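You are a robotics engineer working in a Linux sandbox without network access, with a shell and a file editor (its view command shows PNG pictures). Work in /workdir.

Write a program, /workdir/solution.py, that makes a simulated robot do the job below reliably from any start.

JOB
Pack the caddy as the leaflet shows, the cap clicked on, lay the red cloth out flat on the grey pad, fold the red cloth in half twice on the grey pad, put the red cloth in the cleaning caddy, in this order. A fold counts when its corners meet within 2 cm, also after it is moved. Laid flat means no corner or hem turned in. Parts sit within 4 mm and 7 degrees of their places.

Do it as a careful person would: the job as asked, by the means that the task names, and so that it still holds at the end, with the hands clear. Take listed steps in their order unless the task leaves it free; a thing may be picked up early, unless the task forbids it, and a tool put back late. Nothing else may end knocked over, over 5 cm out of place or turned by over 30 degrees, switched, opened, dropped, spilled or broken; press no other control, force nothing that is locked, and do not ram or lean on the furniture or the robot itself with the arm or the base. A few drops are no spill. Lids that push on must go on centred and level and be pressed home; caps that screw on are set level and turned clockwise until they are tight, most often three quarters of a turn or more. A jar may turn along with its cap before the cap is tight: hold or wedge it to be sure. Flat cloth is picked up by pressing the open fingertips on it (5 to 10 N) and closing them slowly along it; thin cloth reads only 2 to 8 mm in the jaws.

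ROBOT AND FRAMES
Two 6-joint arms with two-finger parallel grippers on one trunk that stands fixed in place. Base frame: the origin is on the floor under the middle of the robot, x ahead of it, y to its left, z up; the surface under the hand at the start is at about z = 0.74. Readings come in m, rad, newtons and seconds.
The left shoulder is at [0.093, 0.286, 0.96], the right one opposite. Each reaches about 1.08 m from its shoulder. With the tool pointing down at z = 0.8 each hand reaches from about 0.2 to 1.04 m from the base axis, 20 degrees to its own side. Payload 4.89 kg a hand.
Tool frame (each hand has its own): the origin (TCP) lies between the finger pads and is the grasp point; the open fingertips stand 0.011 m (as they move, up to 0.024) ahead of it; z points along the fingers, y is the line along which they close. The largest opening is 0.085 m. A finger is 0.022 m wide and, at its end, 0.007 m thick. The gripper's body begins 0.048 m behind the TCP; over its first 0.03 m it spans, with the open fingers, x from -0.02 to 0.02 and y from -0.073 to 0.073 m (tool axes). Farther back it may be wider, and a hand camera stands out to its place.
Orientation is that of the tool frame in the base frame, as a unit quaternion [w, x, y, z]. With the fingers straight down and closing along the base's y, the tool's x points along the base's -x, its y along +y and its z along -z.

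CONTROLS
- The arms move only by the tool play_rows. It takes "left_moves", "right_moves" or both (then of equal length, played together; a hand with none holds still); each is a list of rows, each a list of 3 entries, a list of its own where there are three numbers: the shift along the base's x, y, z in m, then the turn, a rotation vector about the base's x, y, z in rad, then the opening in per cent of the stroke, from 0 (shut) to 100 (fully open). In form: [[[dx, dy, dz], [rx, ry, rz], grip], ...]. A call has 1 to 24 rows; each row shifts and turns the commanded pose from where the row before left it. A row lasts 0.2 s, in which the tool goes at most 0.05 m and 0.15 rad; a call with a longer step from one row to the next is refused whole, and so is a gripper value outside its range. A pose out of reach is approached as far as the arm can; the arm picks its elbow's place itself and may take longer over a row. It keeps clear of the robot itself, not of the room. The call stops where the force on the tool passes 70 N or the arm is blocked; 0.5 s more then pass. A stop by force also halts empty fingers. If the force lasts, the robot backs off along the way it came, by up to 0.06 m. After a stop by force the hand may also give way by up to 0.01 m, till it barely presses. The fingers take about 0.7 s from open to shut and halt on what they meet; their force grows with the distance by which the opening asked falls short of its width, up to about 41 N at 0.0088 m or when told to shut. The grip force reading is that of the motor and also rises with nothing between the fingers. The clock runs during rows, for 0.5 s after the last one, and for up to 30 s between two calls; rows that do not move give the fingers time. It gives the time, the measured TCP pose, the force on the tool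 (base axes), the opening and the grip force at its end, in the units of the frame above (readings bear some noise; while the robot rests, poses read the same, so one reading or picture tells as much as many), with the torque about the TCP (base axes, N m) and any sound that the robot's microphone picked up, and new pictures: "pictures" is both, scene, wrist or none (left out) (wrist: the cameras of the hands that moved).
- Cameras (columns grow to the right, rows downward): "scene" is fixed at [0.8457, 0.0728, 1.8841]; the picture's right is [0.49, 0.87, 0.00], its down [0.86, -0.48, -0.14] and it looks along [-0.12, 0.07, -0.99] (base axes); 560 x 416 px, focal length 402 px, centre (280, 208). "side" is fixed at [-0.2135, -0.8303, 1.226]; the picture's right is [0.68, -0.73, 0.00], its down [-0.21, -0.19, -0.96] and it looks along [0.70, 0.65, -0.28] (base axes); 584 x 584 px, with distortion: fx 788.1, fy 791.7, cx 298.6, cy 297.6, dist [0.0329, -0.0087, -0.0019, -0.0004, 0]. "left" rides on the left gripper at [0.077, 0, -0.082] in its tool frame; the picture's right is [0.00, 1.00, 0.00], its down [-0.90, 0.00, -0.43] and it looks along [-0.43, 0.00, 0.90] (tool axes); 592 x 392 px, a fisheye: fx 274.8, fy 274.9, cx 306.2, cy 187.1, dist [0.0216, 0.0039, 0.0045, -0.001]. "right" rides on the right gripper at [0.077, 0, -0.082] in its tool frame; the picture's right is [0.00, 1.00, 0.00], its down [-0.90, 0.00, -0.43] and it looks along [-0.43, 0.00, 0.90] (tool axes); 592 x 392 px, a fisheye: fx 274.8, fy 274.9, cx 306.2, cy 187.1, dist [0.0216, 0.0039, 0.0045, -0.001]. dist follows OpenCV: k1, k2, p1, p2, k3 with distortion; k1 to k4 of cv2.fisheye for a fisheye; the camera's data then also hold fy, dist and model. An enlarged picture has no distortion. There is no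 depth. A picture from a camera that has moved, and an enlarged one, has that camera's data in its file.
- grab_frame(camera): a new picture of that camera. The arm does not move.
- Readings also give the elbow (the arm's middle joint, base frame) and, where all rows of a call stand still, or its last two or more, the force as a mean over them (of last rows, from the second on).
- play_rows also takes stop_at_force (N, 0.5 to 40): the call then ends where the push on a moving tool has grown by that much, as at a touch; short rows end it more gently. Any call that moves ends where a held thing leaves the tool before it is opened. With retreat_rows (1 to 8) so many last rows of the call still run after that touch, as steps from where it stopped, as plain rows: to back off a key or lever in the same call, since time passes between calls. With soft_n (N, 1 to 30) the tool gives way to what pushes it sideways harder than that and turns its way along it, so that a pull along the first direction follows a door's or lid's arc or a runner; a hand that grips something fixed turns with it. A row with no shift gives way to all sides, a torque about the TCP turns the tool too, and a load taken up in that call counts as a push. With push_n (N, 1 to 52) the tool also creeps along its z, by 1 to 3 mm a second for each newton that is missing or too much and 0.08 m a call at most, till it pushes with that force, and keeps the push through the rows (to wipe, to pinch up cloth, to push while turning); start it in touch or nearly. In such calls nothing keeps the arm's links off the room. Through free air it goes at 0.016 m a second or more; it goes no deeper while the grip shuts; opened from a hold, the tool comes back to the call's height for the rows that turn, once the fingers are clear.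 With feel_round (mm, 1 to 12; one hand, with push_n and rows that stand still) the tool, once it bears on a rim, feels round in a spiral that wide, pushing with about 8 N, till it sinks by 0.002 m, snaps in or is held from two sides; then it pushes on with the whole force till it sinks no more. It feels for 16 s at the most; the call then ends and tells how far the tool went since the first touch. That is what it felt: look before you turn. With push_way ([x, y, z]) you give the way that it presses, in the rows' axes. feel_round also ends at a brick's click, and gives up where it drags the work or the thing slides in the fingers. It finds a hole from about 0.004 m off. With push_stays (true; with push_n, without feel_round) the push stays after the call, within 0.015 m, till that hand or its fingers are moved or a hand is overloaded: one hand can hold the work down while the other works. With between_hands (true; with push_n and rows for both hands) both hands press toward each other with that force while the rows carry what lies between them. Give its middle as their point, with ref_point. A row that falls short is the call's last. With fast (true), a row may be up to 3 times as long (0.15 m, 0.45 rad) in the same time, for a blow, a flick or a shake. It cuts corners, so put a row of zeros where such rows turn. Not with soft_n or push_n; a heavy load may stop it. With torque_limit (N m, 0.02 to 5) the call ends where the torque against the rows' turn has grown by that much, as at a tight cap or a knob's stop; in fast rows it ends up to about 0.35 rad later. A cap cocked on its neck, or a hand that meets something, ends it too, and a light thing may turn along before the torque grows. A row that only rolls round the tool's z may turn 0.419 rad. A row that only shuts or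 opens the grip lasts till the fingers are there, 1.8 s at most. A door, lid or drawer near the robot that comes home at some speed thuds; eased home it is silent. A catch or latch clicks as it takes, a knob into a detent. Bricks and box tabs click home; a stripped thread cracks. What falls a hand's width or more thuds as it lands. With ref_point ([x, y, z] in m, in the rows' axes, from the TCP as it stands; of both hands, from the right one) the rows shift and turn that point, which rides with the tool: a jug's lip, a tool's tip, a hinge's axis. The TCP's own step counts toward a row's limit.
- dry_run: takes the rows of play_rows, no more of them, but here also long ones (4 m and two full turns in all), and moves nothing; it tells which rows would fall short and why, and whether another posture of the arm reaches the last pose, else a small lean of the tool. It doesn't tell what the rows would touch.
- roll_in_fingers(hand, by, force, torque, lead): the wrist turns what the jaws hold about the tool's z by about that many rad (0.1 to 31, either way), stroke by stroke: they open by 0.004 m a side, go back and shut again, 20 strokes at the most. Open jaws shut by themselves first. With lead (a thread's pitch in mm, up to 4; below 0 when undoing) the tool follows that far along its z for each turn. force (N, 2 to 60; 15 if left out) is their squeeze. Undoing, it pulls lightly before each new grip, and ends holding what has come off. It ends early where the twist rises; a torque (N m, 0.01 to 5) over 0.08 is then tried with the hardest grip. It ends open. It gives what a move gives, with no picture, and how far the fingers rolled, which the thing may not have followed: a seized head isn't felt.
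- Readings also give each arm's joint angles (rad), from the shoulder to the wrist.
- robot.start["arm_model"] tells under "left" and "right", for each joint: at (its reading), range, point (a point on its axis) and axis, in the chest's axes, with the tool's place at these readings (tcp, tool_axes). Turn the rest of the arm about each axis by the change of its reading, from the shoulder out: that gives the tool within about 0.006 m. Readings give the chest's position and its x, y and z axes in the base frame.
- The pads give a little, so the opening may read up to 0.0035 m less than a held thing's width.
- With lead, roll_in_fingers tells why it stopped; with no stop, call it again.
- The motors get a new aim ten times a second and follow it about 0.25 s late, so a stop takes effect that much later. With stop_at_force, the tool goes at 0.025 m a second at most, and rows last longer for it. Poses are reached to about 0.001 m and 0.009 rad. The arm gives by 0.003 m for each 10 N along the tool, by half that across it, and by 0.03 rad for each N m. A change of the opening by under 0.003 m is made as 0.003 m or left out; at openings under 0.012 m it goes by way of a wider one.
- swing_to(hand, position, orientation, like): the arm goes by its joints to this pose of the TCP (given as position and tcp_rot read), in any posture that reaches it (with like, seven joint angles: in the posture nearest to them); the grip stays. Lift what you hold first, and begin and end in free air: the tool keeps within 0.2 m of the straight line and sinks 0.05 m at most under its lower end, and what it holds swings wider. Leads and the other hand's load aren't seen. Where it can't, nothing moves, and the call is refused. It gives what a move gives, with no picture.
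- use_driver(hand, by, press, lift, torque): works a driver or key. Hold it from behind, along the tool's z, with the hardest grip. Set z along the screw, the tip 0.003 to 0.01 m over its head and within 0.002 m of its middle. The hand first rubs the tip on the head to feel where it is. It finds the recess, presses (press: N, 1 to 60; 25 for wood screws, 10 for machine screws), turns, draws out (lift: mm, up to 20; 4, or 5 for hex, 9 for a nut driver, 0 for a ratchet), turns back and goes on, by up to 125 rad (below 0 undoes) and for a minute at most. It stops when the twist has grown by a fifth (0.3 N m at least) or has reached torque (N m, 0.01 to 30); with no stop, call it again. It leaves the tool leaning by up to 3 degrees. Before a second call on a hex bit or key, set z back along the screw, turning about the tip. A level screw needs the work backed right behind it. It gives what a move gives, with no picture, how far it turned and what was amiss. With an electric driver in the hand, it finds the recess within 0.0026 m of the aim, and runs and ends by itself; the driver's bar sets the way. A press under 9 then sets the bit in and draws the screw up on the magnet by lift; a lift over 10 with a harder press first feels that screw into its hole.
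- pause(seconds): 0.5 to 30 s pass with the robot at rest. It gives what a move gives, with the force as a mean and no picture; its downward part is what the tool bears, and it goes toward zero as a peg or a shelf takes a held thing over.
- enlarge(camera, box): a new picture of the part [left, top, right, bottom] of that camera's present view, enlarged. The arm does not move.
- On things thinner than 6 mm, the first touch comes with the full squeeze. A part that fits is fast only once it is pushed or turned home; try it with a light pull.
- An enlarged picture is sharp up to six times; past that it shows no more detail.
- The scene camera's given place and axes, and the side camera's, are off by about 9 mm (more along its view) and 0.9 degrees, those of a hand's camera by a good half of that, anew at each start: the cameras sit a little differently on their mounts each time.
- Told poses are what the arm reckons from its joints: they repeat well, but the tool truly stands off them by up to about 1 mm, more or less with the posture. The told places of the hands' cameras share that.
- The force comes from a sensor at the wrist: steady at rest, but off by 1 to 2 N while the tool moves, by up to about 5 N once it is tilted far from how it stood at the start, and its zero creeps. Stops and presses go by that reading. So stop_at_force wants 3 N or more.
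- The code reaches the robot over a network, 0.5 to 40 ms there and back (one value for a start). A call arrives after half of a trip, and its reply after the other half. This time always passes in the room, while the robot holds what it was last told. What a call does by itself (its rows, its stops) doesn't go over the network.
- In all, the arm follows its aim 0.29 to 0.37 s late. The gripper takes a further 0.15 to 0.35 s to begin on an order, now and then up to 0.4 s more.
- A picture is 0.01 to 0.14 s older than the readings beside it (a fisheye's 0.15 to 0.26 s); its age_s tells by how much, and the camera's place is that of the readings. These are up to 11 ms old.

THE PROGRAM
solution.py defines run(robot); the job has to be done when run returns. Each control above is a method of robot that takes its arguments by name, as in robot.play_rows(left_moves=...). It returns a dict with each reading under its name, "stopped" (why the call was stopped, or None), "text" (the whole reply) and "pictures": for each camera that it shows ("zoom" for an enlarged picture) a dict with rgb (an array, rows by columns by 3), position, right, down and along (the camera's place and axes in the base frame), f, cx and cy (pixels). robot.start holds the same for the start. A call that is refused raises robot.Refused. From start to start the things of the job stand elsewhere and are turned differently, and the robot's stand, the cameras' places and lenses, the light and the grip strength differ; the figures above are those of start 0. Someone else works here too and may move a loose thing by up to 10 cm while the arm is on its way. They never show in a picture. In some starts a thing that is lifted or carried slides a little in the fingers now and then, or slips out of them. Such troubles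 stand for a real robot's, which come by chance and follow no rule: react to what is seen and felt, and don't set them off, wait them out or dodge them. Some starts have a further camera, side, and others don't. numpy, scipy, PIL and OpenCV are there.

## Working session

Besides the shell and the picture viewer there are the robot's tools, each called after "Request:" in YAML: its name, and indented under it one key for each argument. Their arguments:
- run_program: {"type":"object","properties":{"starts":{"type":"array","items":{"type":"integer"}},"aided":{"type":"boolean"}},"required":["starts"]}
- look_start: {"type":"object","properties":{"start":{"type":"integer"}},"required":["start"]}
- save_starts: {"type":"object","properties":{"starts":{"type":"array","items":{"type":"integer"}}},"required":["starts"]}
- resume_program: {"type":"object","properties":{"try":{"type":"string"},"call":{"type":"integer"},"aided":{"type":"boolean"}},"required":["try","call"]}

Start 0 reads:
time_s: 0.0
left_position: [0.5929, 0.4144, 0.9961]
left_tcp_rot: [0.0, 0.0, 1.0, 0.0]
left_wrist_force: [0.0, 0.0, 0.0]
left_ft_torque: [0.0, 0.0, 0.0]
left_finger_gap: 0.0852
left_grip_force: 0.1
left_joint angles: [-0.244, 0.12, 0.0, 1.826, 1.946, 1.571, -0.244]
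left_elbow: [0.1111, 0.4261, 1.3819]
right_position: [0.5798, -0.1657, 1.0621]
right_tcp_rot: [0.0, 0.001, 1.0, 0.0]
right_wrist_force: [0.0, 0.0, 0.0]
right_ft_torque: [0.0, 0.0, 0.0]
right_finger_gap: 0.0852
right_grip_force: 0.1
right_joint angles: [0.222, 0.185, 0.0, 1.576, 1.759, 1.571, 0.222]
right_elbow: [0.1337, -0.396, 1.3783]
chest position: [0.0, 0.0001, 0.96]
chest axes: [[1.0, 0.0, 0.0], [0.0, 1.0, 0.0], [0.0, 0.0, 1.0]]
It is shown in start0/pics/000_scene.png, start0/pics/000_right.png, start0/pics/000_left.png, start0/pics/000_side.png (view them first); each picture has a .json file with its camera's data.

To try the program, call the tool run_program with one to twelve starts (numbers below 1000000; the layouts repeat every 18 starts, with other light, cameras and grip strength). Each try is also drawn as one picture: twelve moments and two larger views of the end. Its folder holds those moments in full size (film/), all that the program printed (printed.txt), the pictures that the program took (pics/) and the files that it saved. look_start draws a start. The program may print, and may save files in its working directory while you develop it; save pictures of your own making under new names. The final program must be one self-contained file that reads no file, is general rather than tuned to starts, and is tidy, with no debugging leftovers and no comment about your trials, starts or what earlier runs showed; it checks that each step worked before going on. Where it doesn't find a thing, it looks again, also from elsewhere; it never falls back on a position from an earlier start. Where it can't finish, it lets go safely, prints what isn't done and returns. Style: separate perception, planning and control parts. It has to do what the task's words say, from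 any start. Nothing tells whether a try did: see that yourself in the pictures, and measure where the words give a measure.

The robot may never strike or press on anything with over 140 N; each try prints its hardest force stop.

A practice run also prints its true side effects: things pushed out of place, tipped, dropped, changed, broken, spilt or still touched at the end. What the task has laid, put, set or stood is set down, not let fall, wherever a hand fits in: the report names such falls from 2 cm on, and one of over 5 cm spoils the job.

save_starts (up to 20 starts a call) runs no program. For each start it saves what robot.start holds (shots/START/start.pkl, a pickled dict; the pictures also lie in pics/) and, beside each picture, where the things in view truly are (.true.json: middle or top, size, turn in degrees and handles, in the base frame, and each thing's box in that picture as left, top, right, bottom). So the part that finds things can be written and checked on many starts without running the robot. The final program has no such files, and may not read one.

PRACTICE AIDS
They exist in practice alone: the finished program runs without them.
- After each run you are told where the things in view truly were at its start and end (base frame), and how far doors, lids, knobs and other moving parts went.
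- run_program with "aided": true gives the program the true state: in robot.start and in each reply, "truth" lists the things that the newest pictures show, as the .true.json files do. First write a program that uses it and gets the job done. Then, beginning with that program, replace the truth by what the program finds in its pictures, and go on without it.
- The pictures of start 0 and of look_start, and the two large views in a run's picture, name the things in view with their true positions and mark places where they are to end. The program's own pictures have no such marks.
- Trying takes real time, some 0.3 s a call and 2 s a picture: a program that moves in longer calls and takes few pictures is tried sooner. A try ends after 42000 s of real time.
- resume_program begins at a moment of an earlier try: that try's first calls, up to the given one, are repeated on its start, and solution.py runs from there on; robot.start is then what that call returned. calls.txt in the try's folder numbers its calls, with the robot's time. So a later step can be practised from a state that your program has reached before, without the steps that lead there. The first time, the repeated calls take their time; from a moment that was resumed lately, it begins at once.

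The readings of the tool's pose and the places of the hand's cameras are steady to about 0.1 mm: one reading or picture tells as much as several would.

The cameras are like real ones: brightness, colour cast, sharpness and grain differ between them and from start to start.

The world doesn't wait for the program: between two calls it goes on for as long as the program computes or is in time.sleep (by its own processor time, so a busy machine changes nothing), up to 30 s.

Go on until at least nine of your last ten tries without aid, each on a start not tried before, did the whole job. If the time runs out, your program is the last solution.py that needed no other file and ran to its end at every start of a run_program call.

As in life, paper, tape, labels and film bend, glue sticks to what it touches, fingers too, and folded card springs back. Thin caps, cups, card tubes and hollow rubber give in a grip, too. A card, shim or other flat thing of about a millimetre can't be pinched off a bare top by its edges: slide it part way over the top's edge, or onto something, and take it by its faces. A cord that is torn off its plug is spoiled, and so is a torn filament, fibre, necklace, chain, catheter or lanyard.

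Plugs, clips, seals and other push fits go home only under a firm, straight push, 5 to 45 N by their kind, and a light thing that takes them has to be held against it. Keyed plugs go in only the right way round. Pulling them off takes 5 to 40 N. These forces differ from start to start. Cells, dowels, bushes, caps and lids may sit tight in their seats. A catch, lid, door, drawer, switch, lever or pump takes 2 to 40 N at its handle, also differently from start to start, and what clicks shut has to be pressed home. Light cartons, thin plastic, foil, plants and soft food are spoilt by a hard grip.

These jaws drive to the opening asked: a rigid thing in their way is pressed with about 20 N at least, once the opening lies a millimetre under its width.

```bash
cd /workdir; ls -laR . | head -60; nproc; free -g; python3 -V; pip list 2>/dev/null
```

```text
.:
total 16
drwxr-xr-x  4 agent agent 4096 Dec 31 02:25 .
drwxr-xr-x 22 root  root  4096 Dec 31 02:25 ..
drwxr-xr-x  2 agent agent 4096 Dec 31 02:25 pics
drwxr-xr-x  3 agent agent 4096 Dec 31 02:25 start0

./pics:
total 8
drwxr-xr-x 2 agent agent 4096 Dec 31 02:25 .
drwxr-xr-x 4 agent agent 4096 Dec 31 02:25 ..

./start0:
total 12
drwxr-xr-x 3 agent agent 4096 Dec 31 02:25 .
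drwxr-xr-x 4 agent agent 4096 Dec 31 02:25 ..
drwxr-xr-x 2 agent agent 4096 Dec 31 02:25 pics

./start0/pics:
total 1332
drwxr-xr-x 2 agent agent   4096 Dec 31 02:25 .
drwxr-xr-x 3 agent agent   4096 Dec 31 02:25 ..
-rw-r--r-- 1 agent agent    269 Jan  1  1970 000_left.json
-rw-r--r-- 1 agent agent 272723 Jan  1  1970 000_left.png
-rw-r--r-- 1 agent agent    269 Jan  1  1970 000_right.json
-rw-r--r-- 1 agent agent 312232 Jan  1  1970 000_right.png
-rw-r--r-- 1 agent agent    197 Jan  1  1970 000_scene.json
-rw-r--r-- 1 agent agent 365227 Jan  1  1970 000_scene.png
-rw-r--r-- 1 agent agent    279 Jan  1  1970 000_side.json
-rw-r--r-- 1 agent agent 379959 Jan  1  1970 000_side.png
2
               total        used        free      shared  buff/cache   available
Mem:               3           0           3           0           0           3
Swap:              0           0           0
Python 3.13.15
```

View /workdir/start0/pics/000_scene.png

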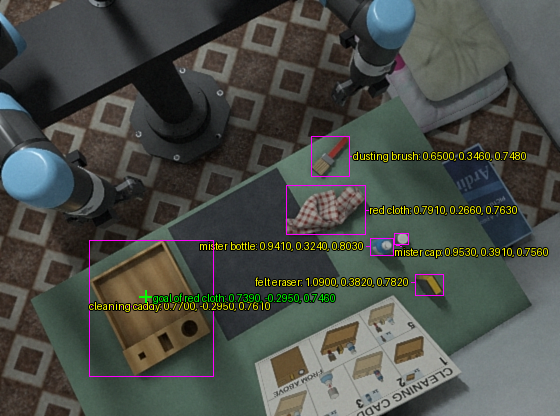

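View /workdir/start0/pics/000_right.png

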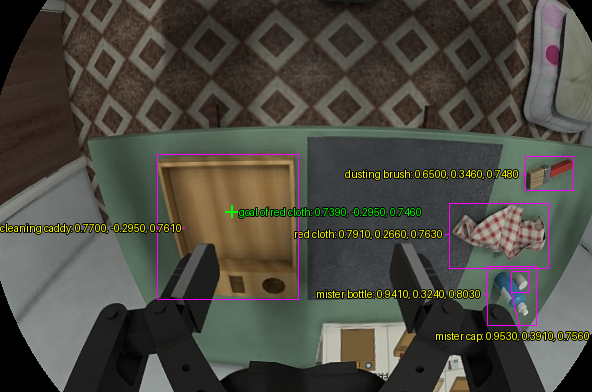

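View /workdir/start0/pics/000_left.png

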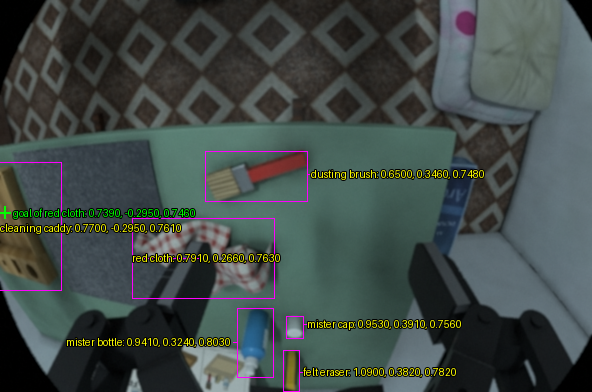

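View /workdir/start0/pics/000_side.png

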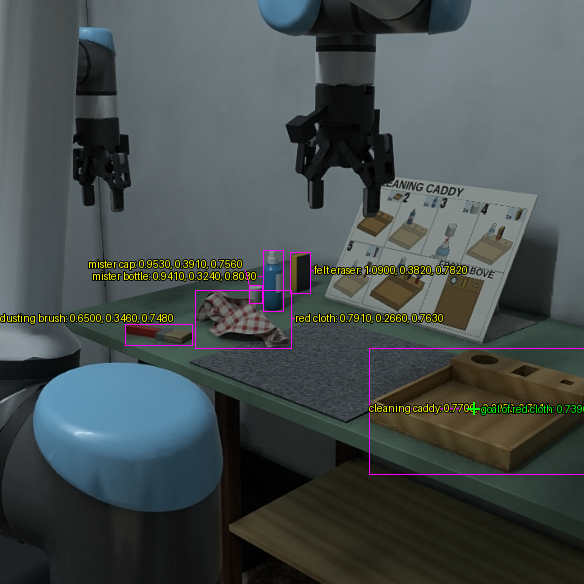

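Request:
save_starts:
  starts: [0,1,2,3,4,5,6,7,8,9,10,11,12,13,14,15,16,17]

```text
shots/0: start.pkl, pics/000_scene.true.json, pics/000_right.true.json, pics/000_left.true.json, pics/000_side.true.json
shots/1: start.pkl, pics/000_scene.true.json, pics/000_right.true.json, pics/000_left.true.json, pics/000_side.true.json
shots/2: start.pkl, pics/000_scene.true.json, pics/000_right.true.json, pics/000_left.true.json, pics/000_side.true.json
shots/3: start.pkl, pics/000_scene.true.json, pics/000_right.true.json, pics/000_left.true.json, pics/000_side.true.json
shots/4: start.pkl, pics/000_scene.true.json, pics/000_right.true.json, pics/000_left.true.json, pics/000_side.true.json
shots/5: start.pkl, pics/000_scene.true.json, pics/000_right.true.json, pics/000_left.true.json, pics/000_side.true.json
shots/6: start.pkl, pics/000_scene.true.json, pics/000_right.true.json, pics/000_left.true.json, pics/000_side.true.json
shots/7: start.pkl, pics/000_scene.true.json, pics/000_right.true.json, pics/000_left.true.json, pics/000_side.true.json
shots/8: start.pkl, pics/000_scene.true.json, pics/000_right.true.json, pics/000_left.true.json, pics/000_side.true.json
shots/9: start.pkl, pics/000_scene.true.json, pics/000_right.true.json, pics/000_left.true.json, pics/000_side.true.json
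shots/10: start.pkl, pics/000_scene.true.json, pics/000_right.true.json, pics/000_left.true.json, pics/000_side.true.json
shots/11: start.pkl, pics/000_scene.true.json, pics/000_right.true.json, pics/000_left.true.json, pics/000_side.true.json
shots/12: start.pkl, pics/000_scene.true.json, pics/000_right.true.json, pics/000_left.true.json, pics/000_side.true.json
shots/13: start.pkl, pics/000_scene.true.json, pics/000_right.true.json, pics/000_left.true.json, pics/000_side.true.json
shots/14: start.pkl, pics/000_scene.true.json, pics/000_right.true.json, pics/000_left.true.json, pics/000_side.true.json
shots/15: start.pkl, pics/000_scene.true.json, pics/000_right.true.json, pics/000_left.true.json, pics/000_side.true.json
shots/16: start.pkl, pics/000_scene.true.json, pics/000_right.true.json, pics/000_left.true.json, pics/000_side.true.json
shots/17: start.pkl, pics/000_scene.true.json, pics/000_right.true.json, pics/000_left.true.json, pics/000_side.true.json
```

```bash
cd /workdir; cat start0/pics/*.json; python3 -c "
import numpy, scipy, PIL, cv2; print(numpy.__version__, scipy.__version__, PIL.__version__, cv2.__version__)"; python3 -c "import matplotlib"; python3 -c "import mujoco"; which gcc g++ cc
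```

```text
{"position": [0.5161, 0.414, 1.0771], "right": [0.0004, 1.0, 0.0007], "down": [0.9027, -0.0006, 0.4302], "along": [0.4302, 0.0005, -0.9027], "f": 274.8, "cx": 306.2, "cy": 187.1, "fy": 274.9, "dist": [0.0216, 0.0039, 0.0045, -0.001], "model": "fisheye", "age_s": 0.244}{"position": [0.5031, -0.1663, 1.1443], "right": [0.0005, 1.0, 0.0003], "down": [0.9023, -0.0006, 0.431], "along": [0.431, 0.0001, -0.9023], "f": 274.8, "cx": 306.2, "cy": 187.1, "fy": 274.9, "dist": [0.0216, 0.0039, 0.0045, -0.001], "model": "fisheye", "age_s": 0.229}{"position": [0.8457, 0.0728, 1.8841], "right": [0.4866, 0.8736, 0.0], "down": [0.8648, -0.4817, -0.1417], "along": [-0.1238, 0.0689, -0.9899], "f": 402.3, "cx": 280.0, "cy": 208.0, "age_s": 0.024}{"position": [-0.2135, -0.8303, 1.226], "right": [0.6806, -0.7327, 0.0], "down": [-0.2055, -0.1909, -0.9599], "along": [0.7033, 0.6533, -0.2804], "f": 788.1, "cx": 298.6, "cy": 297.6, "fy": 791.7, "dist": [0.0329, -0.0087, -0.0019, -0.0004, 0], "model": "radial", "age_s": 0.043}2.3.5 1.16.1 12.3.0 4.12.0Traceback (most recent call last):
  File "<string>", line 1, in <module>
    import matplotlib
ModuleNotFoundError: No module named 'matplotlib'
which: no gcc in (/usr/local/sbin:/usr/local/bin:/usr/sbin:/usr/bin:/sbin:/bin)
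which: no g++ in (/usr/local/sbin:/usr/local/bin:/usr/sbin:/usr/bin:/sbin:/bin)
which: no cc in (/usr/local/sbin:/usr/local/bin:/usr/sbin:/usr/bin:/sbin:/bin)
```

```bash
cd /workdir; ls shots/0 shots/0/pics; cat shots/0/pics/000_scene.true.json; echo; python3 -c "
import pickle
s=pickle.load(open('shots/0/start.pkl','rb'))
for k,v in s.items():
    if k=='pictures':
        for c,p in v.items(): print(c,{a:(b if a!='rgb' else b.shape) for a,b in p.items()})
    else: print(k,':',v)
"
```

```text
shots/0:
pics
start.pkl

shots/0/pics:
000_left.json
000_left.png
000_left.true.json
000_right.json
000_right.png
000_right.true.json
000_scene.json
000_scene.png
000_scene.true.json
000_side.json
000_side.png
000_side.true.json
{"time_s": 0.0, "things": [{"name": "mister bottle", "centre": [0.941, 0.324, 0.803], "size": [0.042, 0.042, 0.126], "yaw": 94.0, "tilt": 0, "foot_top_z": [0.74, 0.866], "box": [370, 238, 393, 255]}, {"name": "felt eraser", "centre": [1.09, 0.382, 0.782], "size": [0.025, 0.045, 0.085], "yaw": -89.0, "tilt": 0, "foot_top_z": [0.74, 0.825], "box": [415, 274, 443, 295]}, {"name": "dusting brush", "centre": [0.65, 0.346, 0.748], "size": [0.038, 0.016, 0.135], "yaw": 19.0, "tilt": 90, "foot_top_z": [0.74, 0.756], "box": [311, 136, 349, 176]}, {"name": "mister cap", "centre": [0.953, 0.391, 0.756], "size": [0.029, 0.029, 0.032], "yaw": -151.0, "tilt": 0, "foot_top_z": [0.74, 0.772], "box": [394, 233, 408, 244]}, {"name": "red cloth", "centre": [0.791, 0.266, 0.763], "corners": [[0.757, 0.362, 0.745], [0.745, 0.141, 0.745], [0.783, 0.121, 0.745], [0.804, 0.354, 0.791]], "top_z": 0.805, "own_corners": [[0.757, 0.362, 0.745], [0.829, 0.303, 0.746], [0.745, 0.141, 0.745], [0.738, 0.3, 0.745]], "lies_open": 0.21, "box": [286, 185, 365, 234]}, {"name": "grey pad",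 "top": [0.78, 0.015, 0.744], "size": [0.356, 0.356], "yaw": -90.0}, {"name": "cleaning caddy", "top": [0.739, -0.295, 0.746], "size": [0.21, 0.203], "yaw": -90.0}, {"name": "cleaning caddy", "centre": [0.77, -0.295, 0.761], "size": [0.224, 0.28, 0.042], "yaw": -90.0, "tilt": 0, "foot_top_z": [0.74, 0.782], "box": [89, 240, 213, 376]}]}
stopped : None
text : time_s: 0.0
left_position: [0.5929, 0.4144, 0.9961]
left_tcp_rot: [0.0, 0.0, 1.0, 0.0]
left_wrist_force: [0.0, 0.0, 0.0]
left_ft_torque: [0.0, 0.0, 0.0]
left_finger_gap: 0.0852
left_grip_force: 0.1
left_joint angles: [-0.244, 0.12, 0.0, 1.826, 1.946, 1.571, -0.244]
left_elbow: [0.1111, 0.4261, 1.3819]
right_position: [0.5798, -0.1657, 1.0621]
right_tcp_rot: [0.0, 0.001, 1.0, 0.0]
right_wrist_force: [0.0, 0.0, 0.0]
right_ft_torque: [0.0, 0.0, 0.0]
right_finger_gap: 0.0852
right_grip_force: 0.1
right_joint angles: [0.222, 0.185, 0.0, 1.576, 1.759, 1.571, 0.222]
right_elbow: [0.1337, -0.396, 1.3783]
chest position: [0.0, 0.0001, 0.96]
chest axes: [[1.0, 0.0, 0.0], [0.0, 1.0, 0.0], [0.0, 0.0, 1.0]]
time_s : 0.0
left_position : [0.5929, 0.4144, 0.9961]
left_tcp_rot : [0.0, 0.0, 1.0, 0.0]
left_wrist_force : [0.0, 0.0, 0.0]
left_ft_torque : [0.0, 0.0, 0.0]
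left_finger_gap : 0.0852
left_grip_force : 0.1
left_joint angles : [-0.244, 0.12, 0.0, 1.826, 1.946, 1.571, -0.244]
left_elbow : [0.1111, 0.4261, 1.3819]
right_position : [0.5798, -0.1657, 1.0621]
right_tcp_rot : [0.0, 0.001, 1.0, 0.0]
right_wrist_force : [0.0, 0.0, 0.0]
right_ft_torque : [0.0, 0.0, 0.0]
right_finger_gap : 0.0852
right_grip_force : 0.1
right_joint angles : [0.222, 0.185, 0.0, 1.576, 1.759, 1.571, 0.222]
right_elbow : [0.1337, -0.396, 1.3783]
chest position : [0.0, 0.0001, 0.96]
chest axes : [[1.0, 0.0, 0.0], [0.0, 1.0, 0.0], [0.0, 0.0, 1.0]]
scene {'position': array([0.8457, 0.0728, 1.8841]), 'right': array([0.4866, 0.8736, 0.    ]), 'down': array([ 0.8648, -0.4817, -0.1417]), 'along': array([-0.1238,  0.0689, -0.9899]), 'f': 402.3, 'cx': 280.0, 'cy': 208.0, 'age_s': 0.024, 'rgb': (416, 560, 3)}
right {'position': array([ 0.5031, -0.1663,  1.1443]), 'right': array([5.e-04, 1.e+00, 3.e-04]), 'down': array([ 9.023e-01, -6.000e-04,  4.310e-01]), 'along': array([ 4.310e-01,  1.000e-04, -9.023e-01]), 'f': 274.8, 'cx': 306.2, 'cy': 187.1, 'fy': 274.9, 'dist': array([ 0.0216,  0.0039,  0.0045, -0.001 ]), 'model': 'fisheye', 'age_s': 0.229, 'rgb': (392, 592, 3)}
left {'position': array([0.5161, 0.414 , 1.0771]), 'right': array([4.e-04, 1.e+00, 7.e-04]), 'down': array([ 9.027e-01, -6.000e-04,  4.302e-01]), 'along': array([ 4.302e-01,  5.000e-04, -9.027e-01]), 'f': 274.8, 'cx': 306.2, 'cy': 187.1, 'fy': 274.9, 'dist': array([ 0.0216,  0.0039,  0.0045, -0.001 ]), 'model': 'fisheye', 'age_s': 0.244, 'rgb': (392, 592, 3)}
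side {'position': array([-0.2135, -0.8303,  1.226 ]), 'right': array([ 0.6806, -0.7327,  0.    ]), 'down': array([-0.2055, -0.1909, -0.9599]), 'along': array([ 0.7033,  0.6533, -0.2804]), 'f': 788.1, 'cx': 298.6, 'cy': 297.6, 'fy': 791.7, 'dist': array([ 0.0329, -0.0087, -0.0019, -0.0004,  0.    ]), 'model': 'radial', 'age_s': 0.043, 'rgb': (584, 584, 3)}
arm_model : {'left': {'at': [-0.24382, 0.12095, 0.0, 1.82527, 1.94569, 1.57097, -0.24452], 'range': [[-2.96706, 2.96706], [-1.65806, 1.95477], [0.0, 0.0], [0.03491, 2.86234], [-1.15192, 4.76475], [-2.96706, 2.96706], [-3.05433, 3.05433]], 'point': [[0.06, 0.42, 0.0], [0.0933, 0.2861, 0.0], [0.0933, 0.2861, 0.0], [0.1115, 0.4256, 0.4219], [0.4654, 0.5136, 0.2782], [0.4961, 0.3904, 0.2782], [0.593, 0.4145, 0.1781]], 'axis': [[0.0, 0.0, -1.0], [-0.2414, 0.9704, 0.0], [0.0, 0.0, 0.0], [-0.2414, 0.9704, 0.0], [0.2414, -0.9704, 0.0], [0.9704, 0.2414, -0.0005], [0.0005, -0.0001, 1.0]], 'slides': [False, False, False, False, False, False, False], 'tcp': [0.593, 0.4145, 0.0361], 'tool_axes': [[-1.0, 0.0008, 0.0005], [0.0008, 1.0, 0.0001], [-0.0005, 0.0001, -1.0]]}, 'right': {'at': [0.22113, 0.18413, 0.0, 1.57551, 1.75999, 1.57097, 0.22218], 'range': [[-2.96706, 2.96706], [-1.65806, 1.95477], [0.0, 0.0], [0.03491, 2.86234], [-1.15192, 4.76475], [-2.96706, 2.96706], [-3.05433, 3.05433]], 'point': [[0.06, -0.42, 0.0], [0.0297, -0.2854, 0.0], [0.0297, -0.2854, 0.0], [0.1344, -0.3961, 0.4178], [0.5101, -0.3116, 0.3442], [0.4822, -0.1877, 0.3442], [0.5798, -0.1658, 0.2443]], 'axis': [[0.0, 0.0, 1.0], [-0.2194, 0.9756, 0.0], [0.0, 0.0, 0.0], [-0.2194, 0.9756, 0.0], [0.2194, -0.9756, 0.0], [-0.9756, -0.2194, -0.0004], [0.0004, -0.0001, -1.0]], 'slides': [False, False, False, False, False, False, False], 'tcp': [0.5799, -0.1658, 0.1022],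 'tool_axes': [[-1.0, 0.001, -0.0004], [0.001, 1.0, -0.0001], [0.0004, -0.0001, -1.0]]}}
```

```bash
cd /workdir; mkdir -p dev v; python3 -c "
import pickle,numpy as np,cv2
ims=[]
for i in range(18):
    s=pickle.load(open(f'shots/{i}/start.pkl','rb'))
    im=s['pictures']['scene']['rgb'].copy()
    cv2.putText(im,str(i),(5,25),0,1,(255,255,0),2)
    print(i,im.shape,list(s['pictures']),s['pictures']['scene']['position'],s['pictures']['scene']['f'],s['left_position'],s['right_position'],s['chest position'])
    ims.append(cv2.resize(im,(560,416)))
for k in range(3):
    M=np.vstack([np.hstack(ims[k*6+r*3:k*6+r*3+3]) for r in range(2)])
    cv2.imwrite(f'v/m{k}.png',M[...,::-1])
"
```

```text
0 (416, 560, 3) ['scene', 'right', 'left', 'side'] [0.8457 0.0728 1.8841] 402.3 [0.5929, 0.4144, 0.9961] [0.5798, -0.1657, 1.0621] [0.0, 0.0001, 0.96]
1 (416, 560, 3) ['scene', 'right', 'left', 'side'] [ 0.4015 -0.2242  2.1637] 571.5 [0.6535, 0.2652, 0.986] [0.6713, -0.305, 1.0156] [0.0001, 0.0001, 0.96]
2 (416, 560, 3) ['scene', 'right', 'left', 'side'] [ 0.3837 -0.1481  2.1554] 571.5 [0.5813, 0.3353, 0.9959] [0.5488, -0.1147, 1.0467] [0.0, -0.0002, 0.9599]
3 (416, 560, 3) ['scene', 'right', 'left', 'side'] [ 0.5639 -0.4838  2.0859] 470.8 [0.6101, 0.4311, 1.0689] [0.5372, -0.1606, 1.075] [0.0001, -0.0, 0.96]
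4 (416, 560, 3) ['scene', 'right', 'left', 'side'] [0.3955 0.2941 2.1313] 549.8 [0.5949, 0.4729, 1.0132] [0.6227, -0.0988, 1.0325] [0.0, -0.0001, 0.9602]
5 (416, 560, 3) ['scene', 'right', 'left', 'side'] [ 0.4033 -0.0622  2.1169] 571.5 [0.6725, 0.3476, 1.0782] [0.5601, -0.2637, 0.9956] [-0.0001, 0.0001, 0.96]
6 (416, 560, 3) ['scene', 'right', 'left', 'side'] [0.4045 0.1153 1.786 ] 463.0 [0.5043, 0.2441, 1.0835] [0.591, -0.2172, 1.0541] [-0.0001, -0.0002, 0.9601]
7 (416, 560, 3) ['scene', 'right', 'left', 'side'] [ 0.5496 -0.1147  1.8321] 459.8 [0.6019, 0.3833, 0.9998] [0.5972, -0.1394, 1.0035] [-0.0001, -0.0, 0.9599]
8 (416, 560, 3) ['scene', 'right', 'left', 'side'] [ 0.6123 -0.1956  1.7968] 355.8 [0.51, 0.2328, 1.0739] [0.5221, -0.2042, 1.0709] [0.0, 0.0, 0.96]
9 (416, 560, 3) ['scene', 'right', 'left', 'side'] [ 0.4482 -0.1747  1.8224] 448.3 [0.5044, 0.2445, 1.0937] [0.5328, -0.1714, 1.0289] [0.0001, 0.0002, 0.96]
10 (416, 560, 3) ['scene', 'right', 'left', 'side'] [ 0.4705 -0.1645  1.7736] 376.0 [0.5752, 0.3778, 1.0773] [0.539, -0.1516, 1.0036] [0.0001, -0.0, 0.9598]
11 (416, 560, 3) ['scene', 'right', 'left', 'side'] [0.5611 0.0115 1.8456] 450.0 [0.5584, 0.3759, 0.9962] [0.5533, -0.0883, 0.9946] [-0.0, 0.0001, 0.96]
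12 (416, 560, 3) ['scene', 'right', 'left', 'side'] [0.6068 0.1309 1.8341] 377.0 [0.5412, 0.3515, 0.9956] [0.5296, -0.1831, 1.0855] [-0.0, 0.0, 0.9602]
13 (416, 560, 3) ['scene', 'right', 'left', 'side'] [0.4178 0.0556 1.8419] 472.7 [0.5036, 0.3548, 1.0422] [0.5422, -0.1435, 0.9923] [0.0001, -0.0, 0.9599]
14 (416, 560, 3) ['scene', 'right', 'left', 'side'] [0.6174 0.3513 1.7768] 361.3 [0.5598, 0.4848, 1.0486] [0.5512, -0.1003, 1.017] [-0.0, 0.0001, 0.9601]
15 (416, 560, 3) ['scene', 'right', 'left', 'side'] [ 0.537  -0.2146  1.8199] 438.1 [0.5947, 0.2774, 0.9937] [0.627, -0.2128, 0.991] [0.0001, 0.0001, 0.9599]
16 (416, 560, 3) ['scene', 'right', 'left', 'side'] [ 0.791  -0.1453  1.8386] 405.4 [0.5726, 0.2815, 1.0537] [0.5383, -0.1554, 1.0024] [0.0, 0.0, 0.96]
17 (416, 560, 3) ['scene', 'right', 'left', 'side'] [0.5529 0.2182 1.7775] 481.6 [0.505, 0.2438, 1.0488] [0.5809, -0.1715, 1.0193] [-0.0, -0.0001, 0.96]
```

View /workdir/v/m0.png

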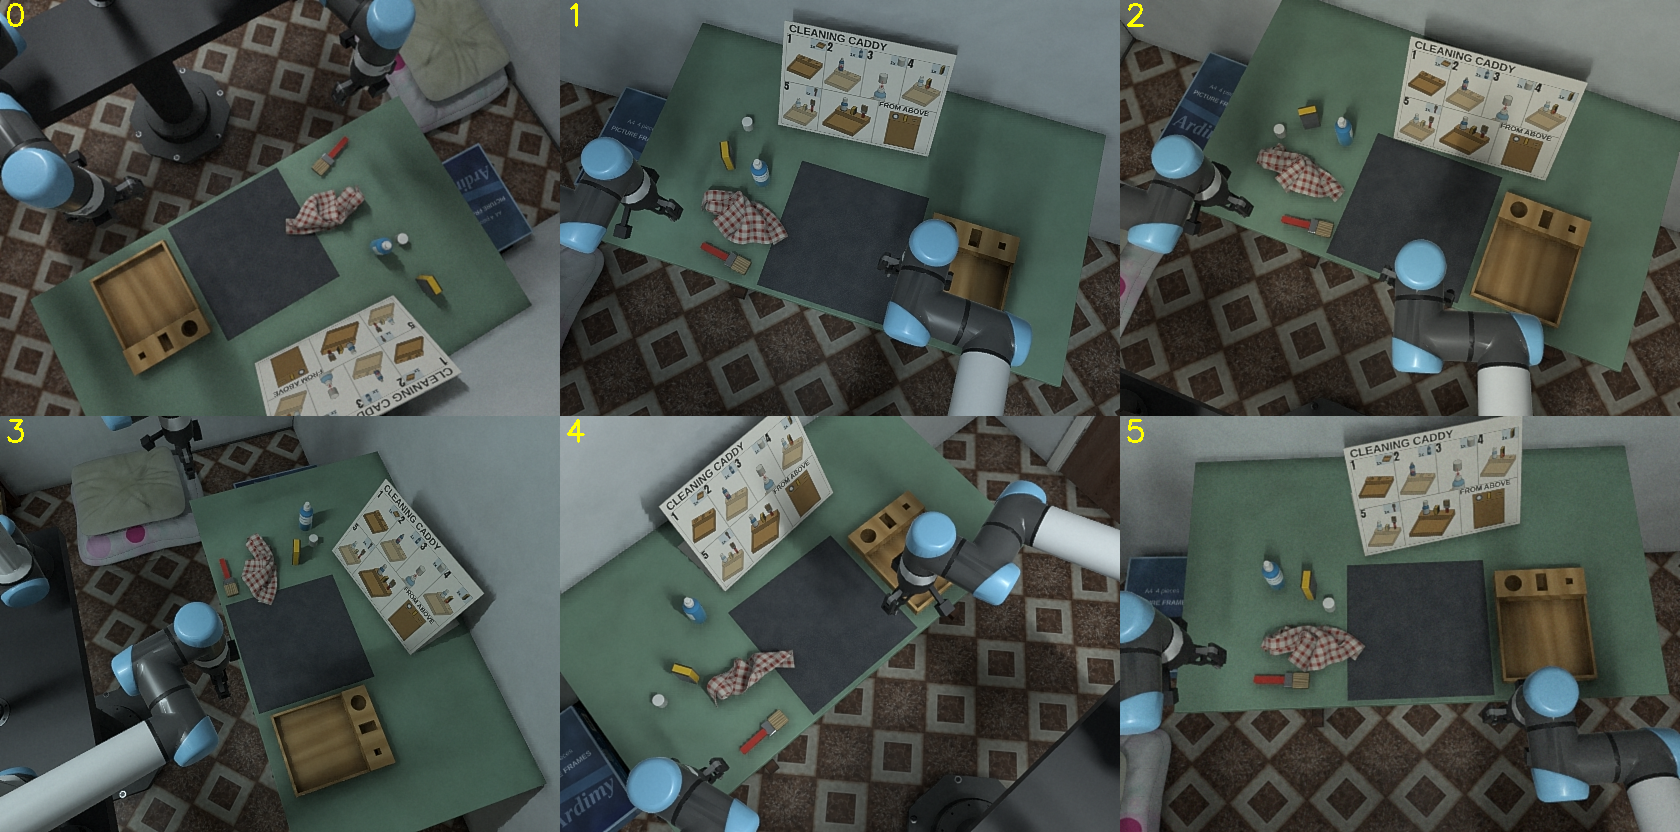

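View /workdir/v/m1.png

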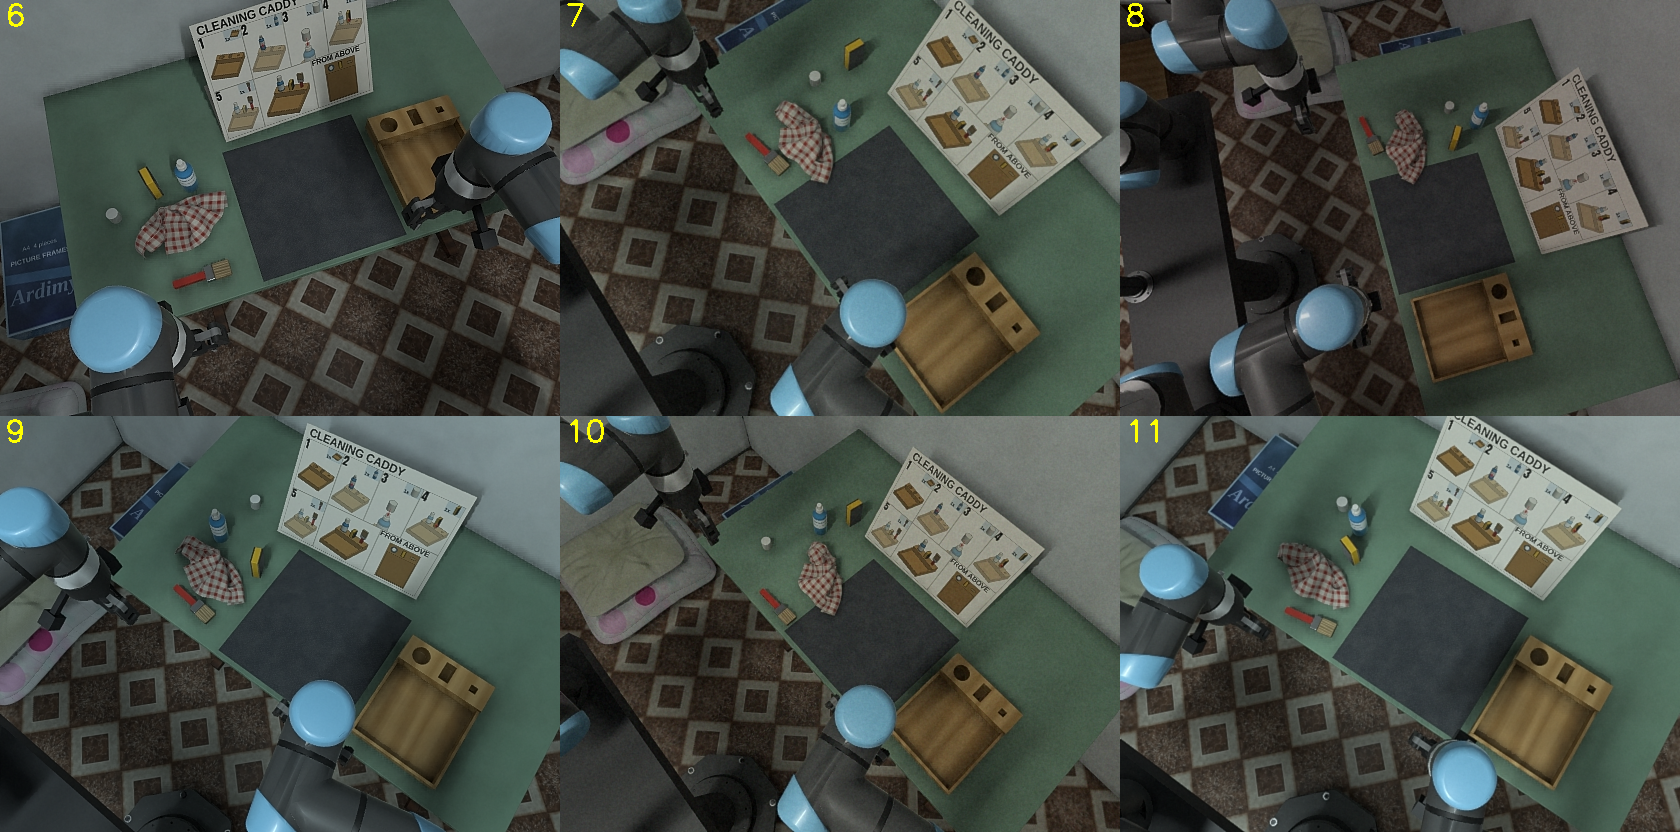

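View /workdir/v/m2.png

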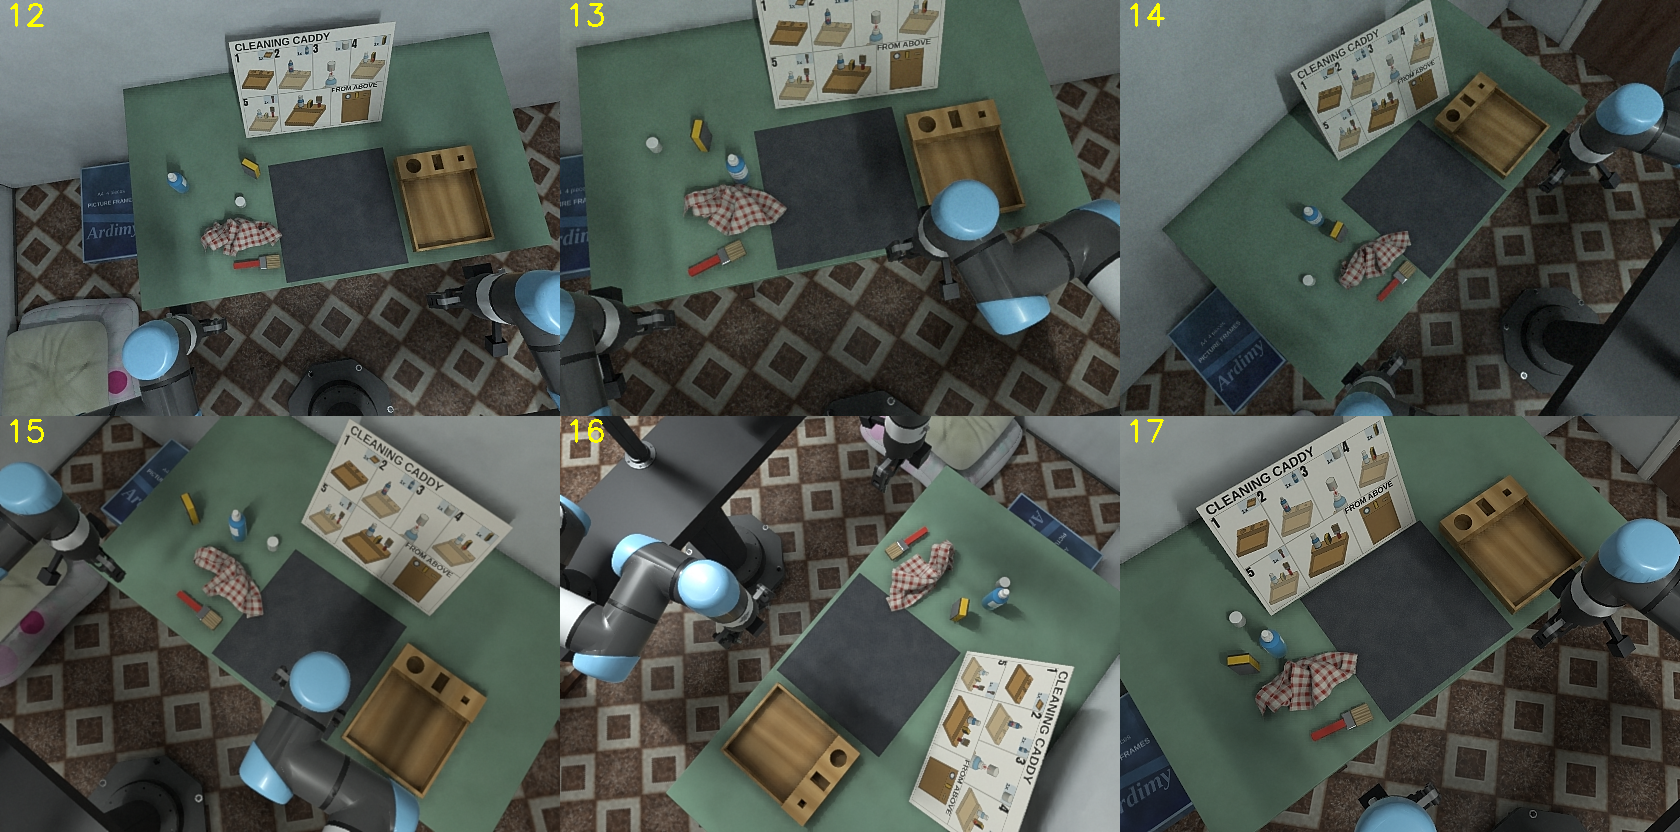

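```bash
cd /workdir; python3 -c "
import json
for i in range(18):
    th={}
    for c in ['scene','left','right','side']:
        for t in json.load(open(f'shots/{i}/pics/000_{c}.true.json'))['things']:
            th[t['name']+('T' if 'top' in t else '')]=t
    print('--',i)
    for k,t in sorted(th.items()):
        if 'cloth' in k: print('  ',k,t['centre'],t['top_z'],t['lies_open'])
        else: print('  ',k,t.get('centre',t.get('top')),t['size'],t['yaw'],t.get('tilt',''))
"
```

```text
-- 0
   cleaning caddy [0.77, -0.295, 0.761] [0.224, 0.28, 0.042] -90.0 0
   cleaning caddyT [0.739, -0.295, 0.746] [0.21, 0.203] -90.0 
   dusting brush [0.65, 0.346, 0.748] [0.038, 0.016, 0.135] 19.0 90
   felt eraser [1.09, 0.382, 0.782] [0.025, 0.045, 0.085] -89.0 0
   grey padT [0.78, 0.015, 0.744] [0.356, 0.356] -90.0 
   mister bottle [0.941, 0.324, 0.803] [0.042, 0.042, 0.126] 94.0 0
   mister cap [0.953, 0.391, 0.756] [0.029, 0.029, 0.032] -151.0 0
   red cloth [0.791, 0.266, 0.763] 0.805 0.21
-- 1
   cleaning caddy [0.77, -0.445, 0.761] [0.224, 0.28, 0.042] -90.0 0
   cleaning caddyT [0.739, -0.445, 0.746] [0.21, 0.203] -90.0 
   dusting brush [0.643, 0.143, 0.748] [0.038, 0.016, 0.135] -9.0 90
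   felt eraser [0.895, 0.226, 0.782] [0.025, 0.045, 0.085] 117.0 0
   grey padT [0.78, -0.135, 0.744] [0.356, 0.356] -90.0 
   mister bottle [0.873, 0.126, 0.803] [0.042, 0.042, 0.126] -28.0 0
   mister cap [1.01, 0.216, 0.756] [0.029, 0.029, 0.032] -95.0 0
   red cloth [0.766, 0.156, 0.76] 0.802 0.25
-- 2
   cleaning caddyT [0.739, -0.345, 0.746] [0.21, 0.203] -90.0 
   dusting brush [0.65, 0.216, 0.748] [0.038, 0.016, 0.135] 7.0 90
   felt eraser [0.918, 0.321, 0.782] [0.025, 0.045, 0.085] 35.0 0
   grey padT [0.78, -0.035, 0.744] [0.356, 0.356] -90.0 
   mister bottle [0.909, 0.217, 0.803] [0.042, 0.042, 0.126] 104.0 0
   mister cap [0.862, 0.388, 0.756] [0.029, 0.029, 0.032] -33.0 0
   red cloth [0.778, 0.311, 0.758] 0.8 0.23
-- 3
   cleaning caddyT [0.739, -0.345, 0.746] [0.21, 0.203] -90.0 
   dusting brush [0.635, 0.234, 0.748] [0.038, 0.016, 0.135] 0.0 90
   felt eraser [0.865, 0.233, 0.782] [0.025, 0.045, 0.085] -20.0 0
   grey padT [0.78, -0.035, 0.744] [0.356, 0.356] -90.0 
   mister bottle [0.936, 0.342, 0.803] [0.042, 0.042, 0.126] -80.0 0
   mister cap [0.938, 0.273, 0.756] [0.029, 0.029, 0.032] 91.0 0
   red cloth [0.752, 0.245, 0.761] 0.804 0.24
-- 4
   cleaning caddy [0.77, -0.295, 0.761] [0.224, 0.28, 0.042] -90.0 0
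   cleaning caddyT [0.739, -0.295, 0.746] [0.21, 0.203] -90.0 
   dusting brush [0.647, 0.316, 0.748] [0.038, 0.016, 0.135] 2.0 90
   felt eraser [0.88, 0.371, 0.782] [0.025, 0.045, 0.085] 124.0 0
   grey padT [0.78, 0.015, 0.744] [0.356, 0.356] -90.0 
   mister bottle [0.999, 0.258, 0.803] [0.042, 0.042, 0.126] 115.0 0
   mister cap [0.874, 0.462, 0.756] [0.029, 0.029, 0.032] 97.0 0
   red cloth [0.792, 0.27, 0.763] 0.815 0.16
-- 5
   cleaning caddy [0.82, -0.395, 0.761] [0.224, 0.28, 0.042] -90.0 0
   cleaning caddyT [0.789, -0.395, 0.746] [0.21, 0.203] -90.0 
   dusting brush [0.707, 0.253, 0.748] [0.038, 0.016, 0.135] -3.0 90
   felt eraser [0.939, 0.184, 0.782] [0.025, 0.045, 0.085] 85.0 0
   grey padT [0.83, -0.085, 0.744] [0.356, 0.356] -90.0 
   mister bottle [0.967, 0.272, 0.803] [0.042, 0.042, 0.126] -65.0 0
   mister cap [0.895, 0.136, 0.756] [0.029, 0.029, 0.032] 79.0 0
   red cloth [0.798, 0.196, 0.758] 0.799 0.24
-- 6
   cleaning caddy [0.82, -0.395, 0.761] [0.224, 0.28, 0.042] -90.0 0
   cleaning caddyT [0.789, -0.395, 0.746] [0.21, 0.203] -90.0 
   dusting brush [0.708, 0.223, 0.748] [0.038, 0.016, 0.135] 1.0 90
   felt eraser [0.959, 0.279, 0.782] [0.025, 0.045, 0.085] -77.0 0
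   grey padT [0.83, -0.085, 0.744] [0.356, 0.356] -90.0 
   mister bottle [0.945, 0.193, 0.803] [0.042, 0.042, 0.126] -67.0 0
   mister cap [0.919, 0.388, 0.756] [0.029, 0.029, 0.032] 164.0 0
   red cloth [0.85, 0.258, 0.76] 0.803 0.26
-- 7
   cleaning caddy [0.77, -0.295, 0.761] [0.224, 0.28, 0.042] -90.0 0
   cleaning caddyT [0.739, -0.295, 0.746] [0.21, 0.203] -90.0 
   dusting brush [0.661, 0.312, 0.748] [0.038, 0.016, 0.135] 9.0 90
   felt eraser [0.989, 0.389, 0.782] [0.025, 0.045, 0.085] -93.0 0
   grey padT [0.78, 0.015, 0.744] [0.356, 0.356] -90.0 
   mister bottle [0.86, 0.266, 0.803] [0.042, 0.042, 0.126] 30.0 0
   mister cap [0.877, 0.404, 0.756] [0.029, 0.029, 0.032] 154.0 0
   red cloth [0.764, 0.298, 0.761] 0.803 0.23
-- 8
   cleaning caddyT [0.739, -0.345, 0.746] [0.21, 0.203] -90.0 
   dusting brush [0.643, 0.287, 0.748] [0.038, 0.016, 0.135] 11.0 90
   felt eraser [0.891, 0.192, 0.782] [0.025, 0.045, 0.085] -32.0 0
   grey padT [0.78, -0.035, 0.744] [0.356, 0.356] -90.0 
   mister bottle [0.982, 0.238, 0.803] [0.042, 0.042, 0.126] -127.0 0
   mister cap [0.912, 0.309, 0.756] [0.029, 0.029, 0.032] -84.0 0
   red cloth [0.76, 0.238, 0.76] 0.8 0.25
-- 9
   cleaning caddy [0.77, -0.345, 0.761] [0.224, 0.28, 0.042] -90.0 0
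   cleaning caddyT [0.739, -0.345, 0.746] [0.21, 0.203] -90.0 
   dusting brush [0.662, 0.276, 0.748] [0.038, 0.016, 0.135] -7.0 90
   felt eraser [0.842, 0.197, 0.782] [0.025, 0.045, 0.085] 113.0 0
   grey padT [0.78, -0.035, 0.744] [0.356, 0.356] -90.0 
   mister bottle [0.864, 0.343, 0.803] [0.042, 0.042, 0.126] -60.0 0
   mister cap [1.002, 0.327, 0.756] [0.029, 0.029, 0.032] -127.0 0
   red cloth [0.768, 0.305, 0.764] 0.806 0.24
-- 10
   cleaning caddy [0.77, -0.295, 0.761] [0.224, 0.28, 0.042] -90.0 0
   cleaning caddyT [0.739, -0.295, 0.746] [0.21, 0.203] -90.0 
   dusting brush [0.634, 0.266, 0.748] [0.038, 0.016, 0.135] 2.0 90
   felt eraser [1.005, 0.337, 0.782] [0.025, 0.045, 0.085] 83.0 0
   grey padT [0.78, 0.015, 0.744] [0.356, 0.356] -90.0 
   mister bottle [0.904, 0.381, 0.803] [0.042, 0.042, 0.126] -39.0 0
   mister cap [0.741, 0.447, 0.756] [0.029, 0.029, 0.032] -2.0 0
   red cloth [0.806, 0.258, 0.763] 0.805 0.24
-- 11
   cleaning caddy [0.77, -0.245, 0.761] [0.224, 0.28, 0.042] -90.0 0
   cleaning caddyT [0.739, -0.245, 0.746] [0.21, 0.203] -90.0 
   dusting brush [0.648, 0.343, 0.748] [0.038, 0.016, 0.135] 10.0 90
   felt eraser [0.848, 0.353, 0.782] [0.025, 0.045, 0.085] -20.0 0
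   grey padT [0.78, 0.065, 0.744] [0.356, 0.356] -90.0 
   mister bottle [0.923, 0.381, 0.803] [0.042, 0.042, 0.126] -102.0 0
   mister cap [0.951, 0.454, 0.756] [0.029, 0.029, 0.032] 2.0 0
   red cloth [0.761, 0.42, 0.761] 0.804 0.24
-- 12
   cleaning caddyT [0.739, -0.345, 0.746] [0.21, 0.203] -90.0 
   dusting brush [0.67, 0.219, 0.748] [0.038, 0.016, 0.135] -2.0 90
   felt eraser [0.944, 0.192, 0.782] [0.025, 0.045, 0.085] -40.0 0
   grey padT [0.78, -0.035, 0.744] [0.356, 0.356] -90.0 
   mister bottle [0.935, 0.408, 0.803] [0.042, 0.042, 0.126] 85.0 0
   mister cap [0.855, 0.239, 0.756] [0.029, 0.029, 0.032] 142.0 0
   red cloth [0.763, 0.275, 0.763] 0.801 0.21
-- 13
   cleaning caddy [0.77, -0.345, 0.761] [0.224, 0.28, 0.042] -90.0 0
   cleaning caddyT [0.739, -0.345, 0.746] [0.21, 0.203] -90.0 
   dusting brush [0.652, 0.276, 0.748] [0.038, 0.016, 0.135] 16.0 90
   felt eraser [0.95, 0.264, 0.782] [0.025, 0.045, 0.085] 72.0 0
   grey padT [0.78, -0.035, 0.744] [0.356, 0.356] -90.0 
   mister bottle [0.846, 0.19, 0.803] [0.042, 0.042, 0.126] -123.0 0
   mister cap [0.962, 0.385, 0.756] [0.029, 0.029, 0.032] 24.0 0
   red cloth [0.777, 0.235, 0.761] 0.802 0.23
-- 14
   cleaning caddy [0.77, -0.245, 0.761] [0.224, 0.28, 0.042] -90.0 0
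   cleaning caddyT [0.739, -0.245, 0.746] [0.21, 0.203] -90.0 
   dusting brush [0.67, 0.315, 0.748] [0.038, 0.016, 0.135] -1.0 90
   felt eraser [0.881, 0.32, 0.782] [0.025, 0.045, 0.085] 16.0 0
   grey padT [0.78, 0.065, 0.744] [0.356, 0.356] -90.0 
   mister bottle [0.966, 0.336, 0.803] [0.042, 0.042, 0.126] -56.0 0
   mister cap [0.853, 0.474, 0.756] [0.029, 0.029, 0.032] -134.0 0
   red cloth [0.77, 0.326, 0.76] 0.803 0.21
-- 15
   cleaning caddy [0.77, -0.445, 0.761] [0.224, 0.28, 0.042] -90.0 0
   cleaning caddyT [0.739, -0.445, 0.746] [0.21, 0.203] -90.0 
   dusting brush [0.67, 0.141, 0.748] [0.038, 0.016, 0.135] -2.0 90
   felt eraser [0.865, 0.321, 0.782] [0.025, 0.045, 0.085] 153.0 0
   grey padT [0.78, -0.135, 0.744] [0.356, 0.356] -90.0 
   mister bottle [0.899, 0.187, 0.803] [0.042, 0.042, 0.126] -171.0 0
   mister cap [0.928, 0.096, 0.756] [0.029, 0.029, 0.032] 155.0 0
   red cloth [0.785, 0.144, 0.76] 0.8 0.22
-- 16
   cleaning caddy [0.77, -0.345, 0.761] [0.224, 0.28, 0.042] -90.0 0
   cleaning caddyT [0.739, -0.345, 0.746] [0.21, 0.203] -90.0 
   dusting brush [0.651, 0.297, 0.748] [0.038, 0.016, 0.135] -15.0 90
   felt eraser [0.88, 0.221, 0.782] [0.025, 0.045, 0.085] 28.0 0
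   grey padT [0.78, -0.035, 0.744] [0.356, 0.356] -90.0 
   mister bottle [0.935, 0.304, 0.803] [0.042, 0.042, 0.126] 102.0 0
   mister cap [0.929, 0.367, 0.756] [0.029, 0.029, 0.032] 81.0 0
   red cloth [0.749, 0.262, 0.758] 0.801 0.24
-- 17
   cleaning caddy [0.82, -0.345, 0.761] [0.224, 0.28, 0.042] -90.0 0
   cleaning caddyT [0.789, -0.345, 0.746] [0.21, 0.203] -90.0 
   dusting brush [0.71, 0.229, 0.748] [0.038, 0.016, 0.135] -12.0 90
   felt eraser [0.935, 0.324, 0.782] [0.025, 0.045, 0.085] 151.0 0
   grey padT [0.83, -0.035, 0.744] [0.356, 0.356] -90.0 
   mister bottle [0.934, 0.249, 0.803] [0.042, 0.042, 0.126] 88.0 0
   mister cap [1.045, 0.284, 0.756] [0.029, 0.029, 0.032] 84.0 0
   red cloth [0.838, 0.253, 0.76] 0.801 0.22
```

```bash
cd /workdir; cat > solution.py <<'EOF'
import numpy as np, time
def run(robot):
    print(robot.start.get('truth'))
    p=robot.start['pictures']['scene']
    r=robot.enlarge(camera='scene',box=[210,10,410,165]); print(r['text']); print({k:(v if k!='rgb' else v.shape) for k,v in r['pictures']['zoom'].items()})
    r=robot.enlarge(camera='scene',box=[215,25,310,95])
    r=robot.enlarge(camera='scene',box=[300,35,400,105])
    r=robot.enlarge(camera='scene',box=[215,75,315,150])
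    r=robot.enlarge(camera='scene',box=[290,90,385,160])
    r=robot.enlarge(camera='scene',box=[130,110,240,280])
    r=robot.play_rows(left_moves=[[[0.03,0,0],[0,0,0],100]]*5,pictures='both'); print(r['text']); print(r.keys())
    r=robot.enlarge(camera='left',box=[200,100,400,300]); print(r['text']); print({k:(v if k!='rgb' else v.shape) for k,v in r['pictures']['zoom'].items()})
    r=robot.dry_run(left_moves=[[[0.3,0,0],[0,0,0],100],[[0.3,0,0],[0,0,0],100]]); print(r)
    import os,sys; print(os.getcwd(), dir(robot))
EOF
```

```text
(no output)
```

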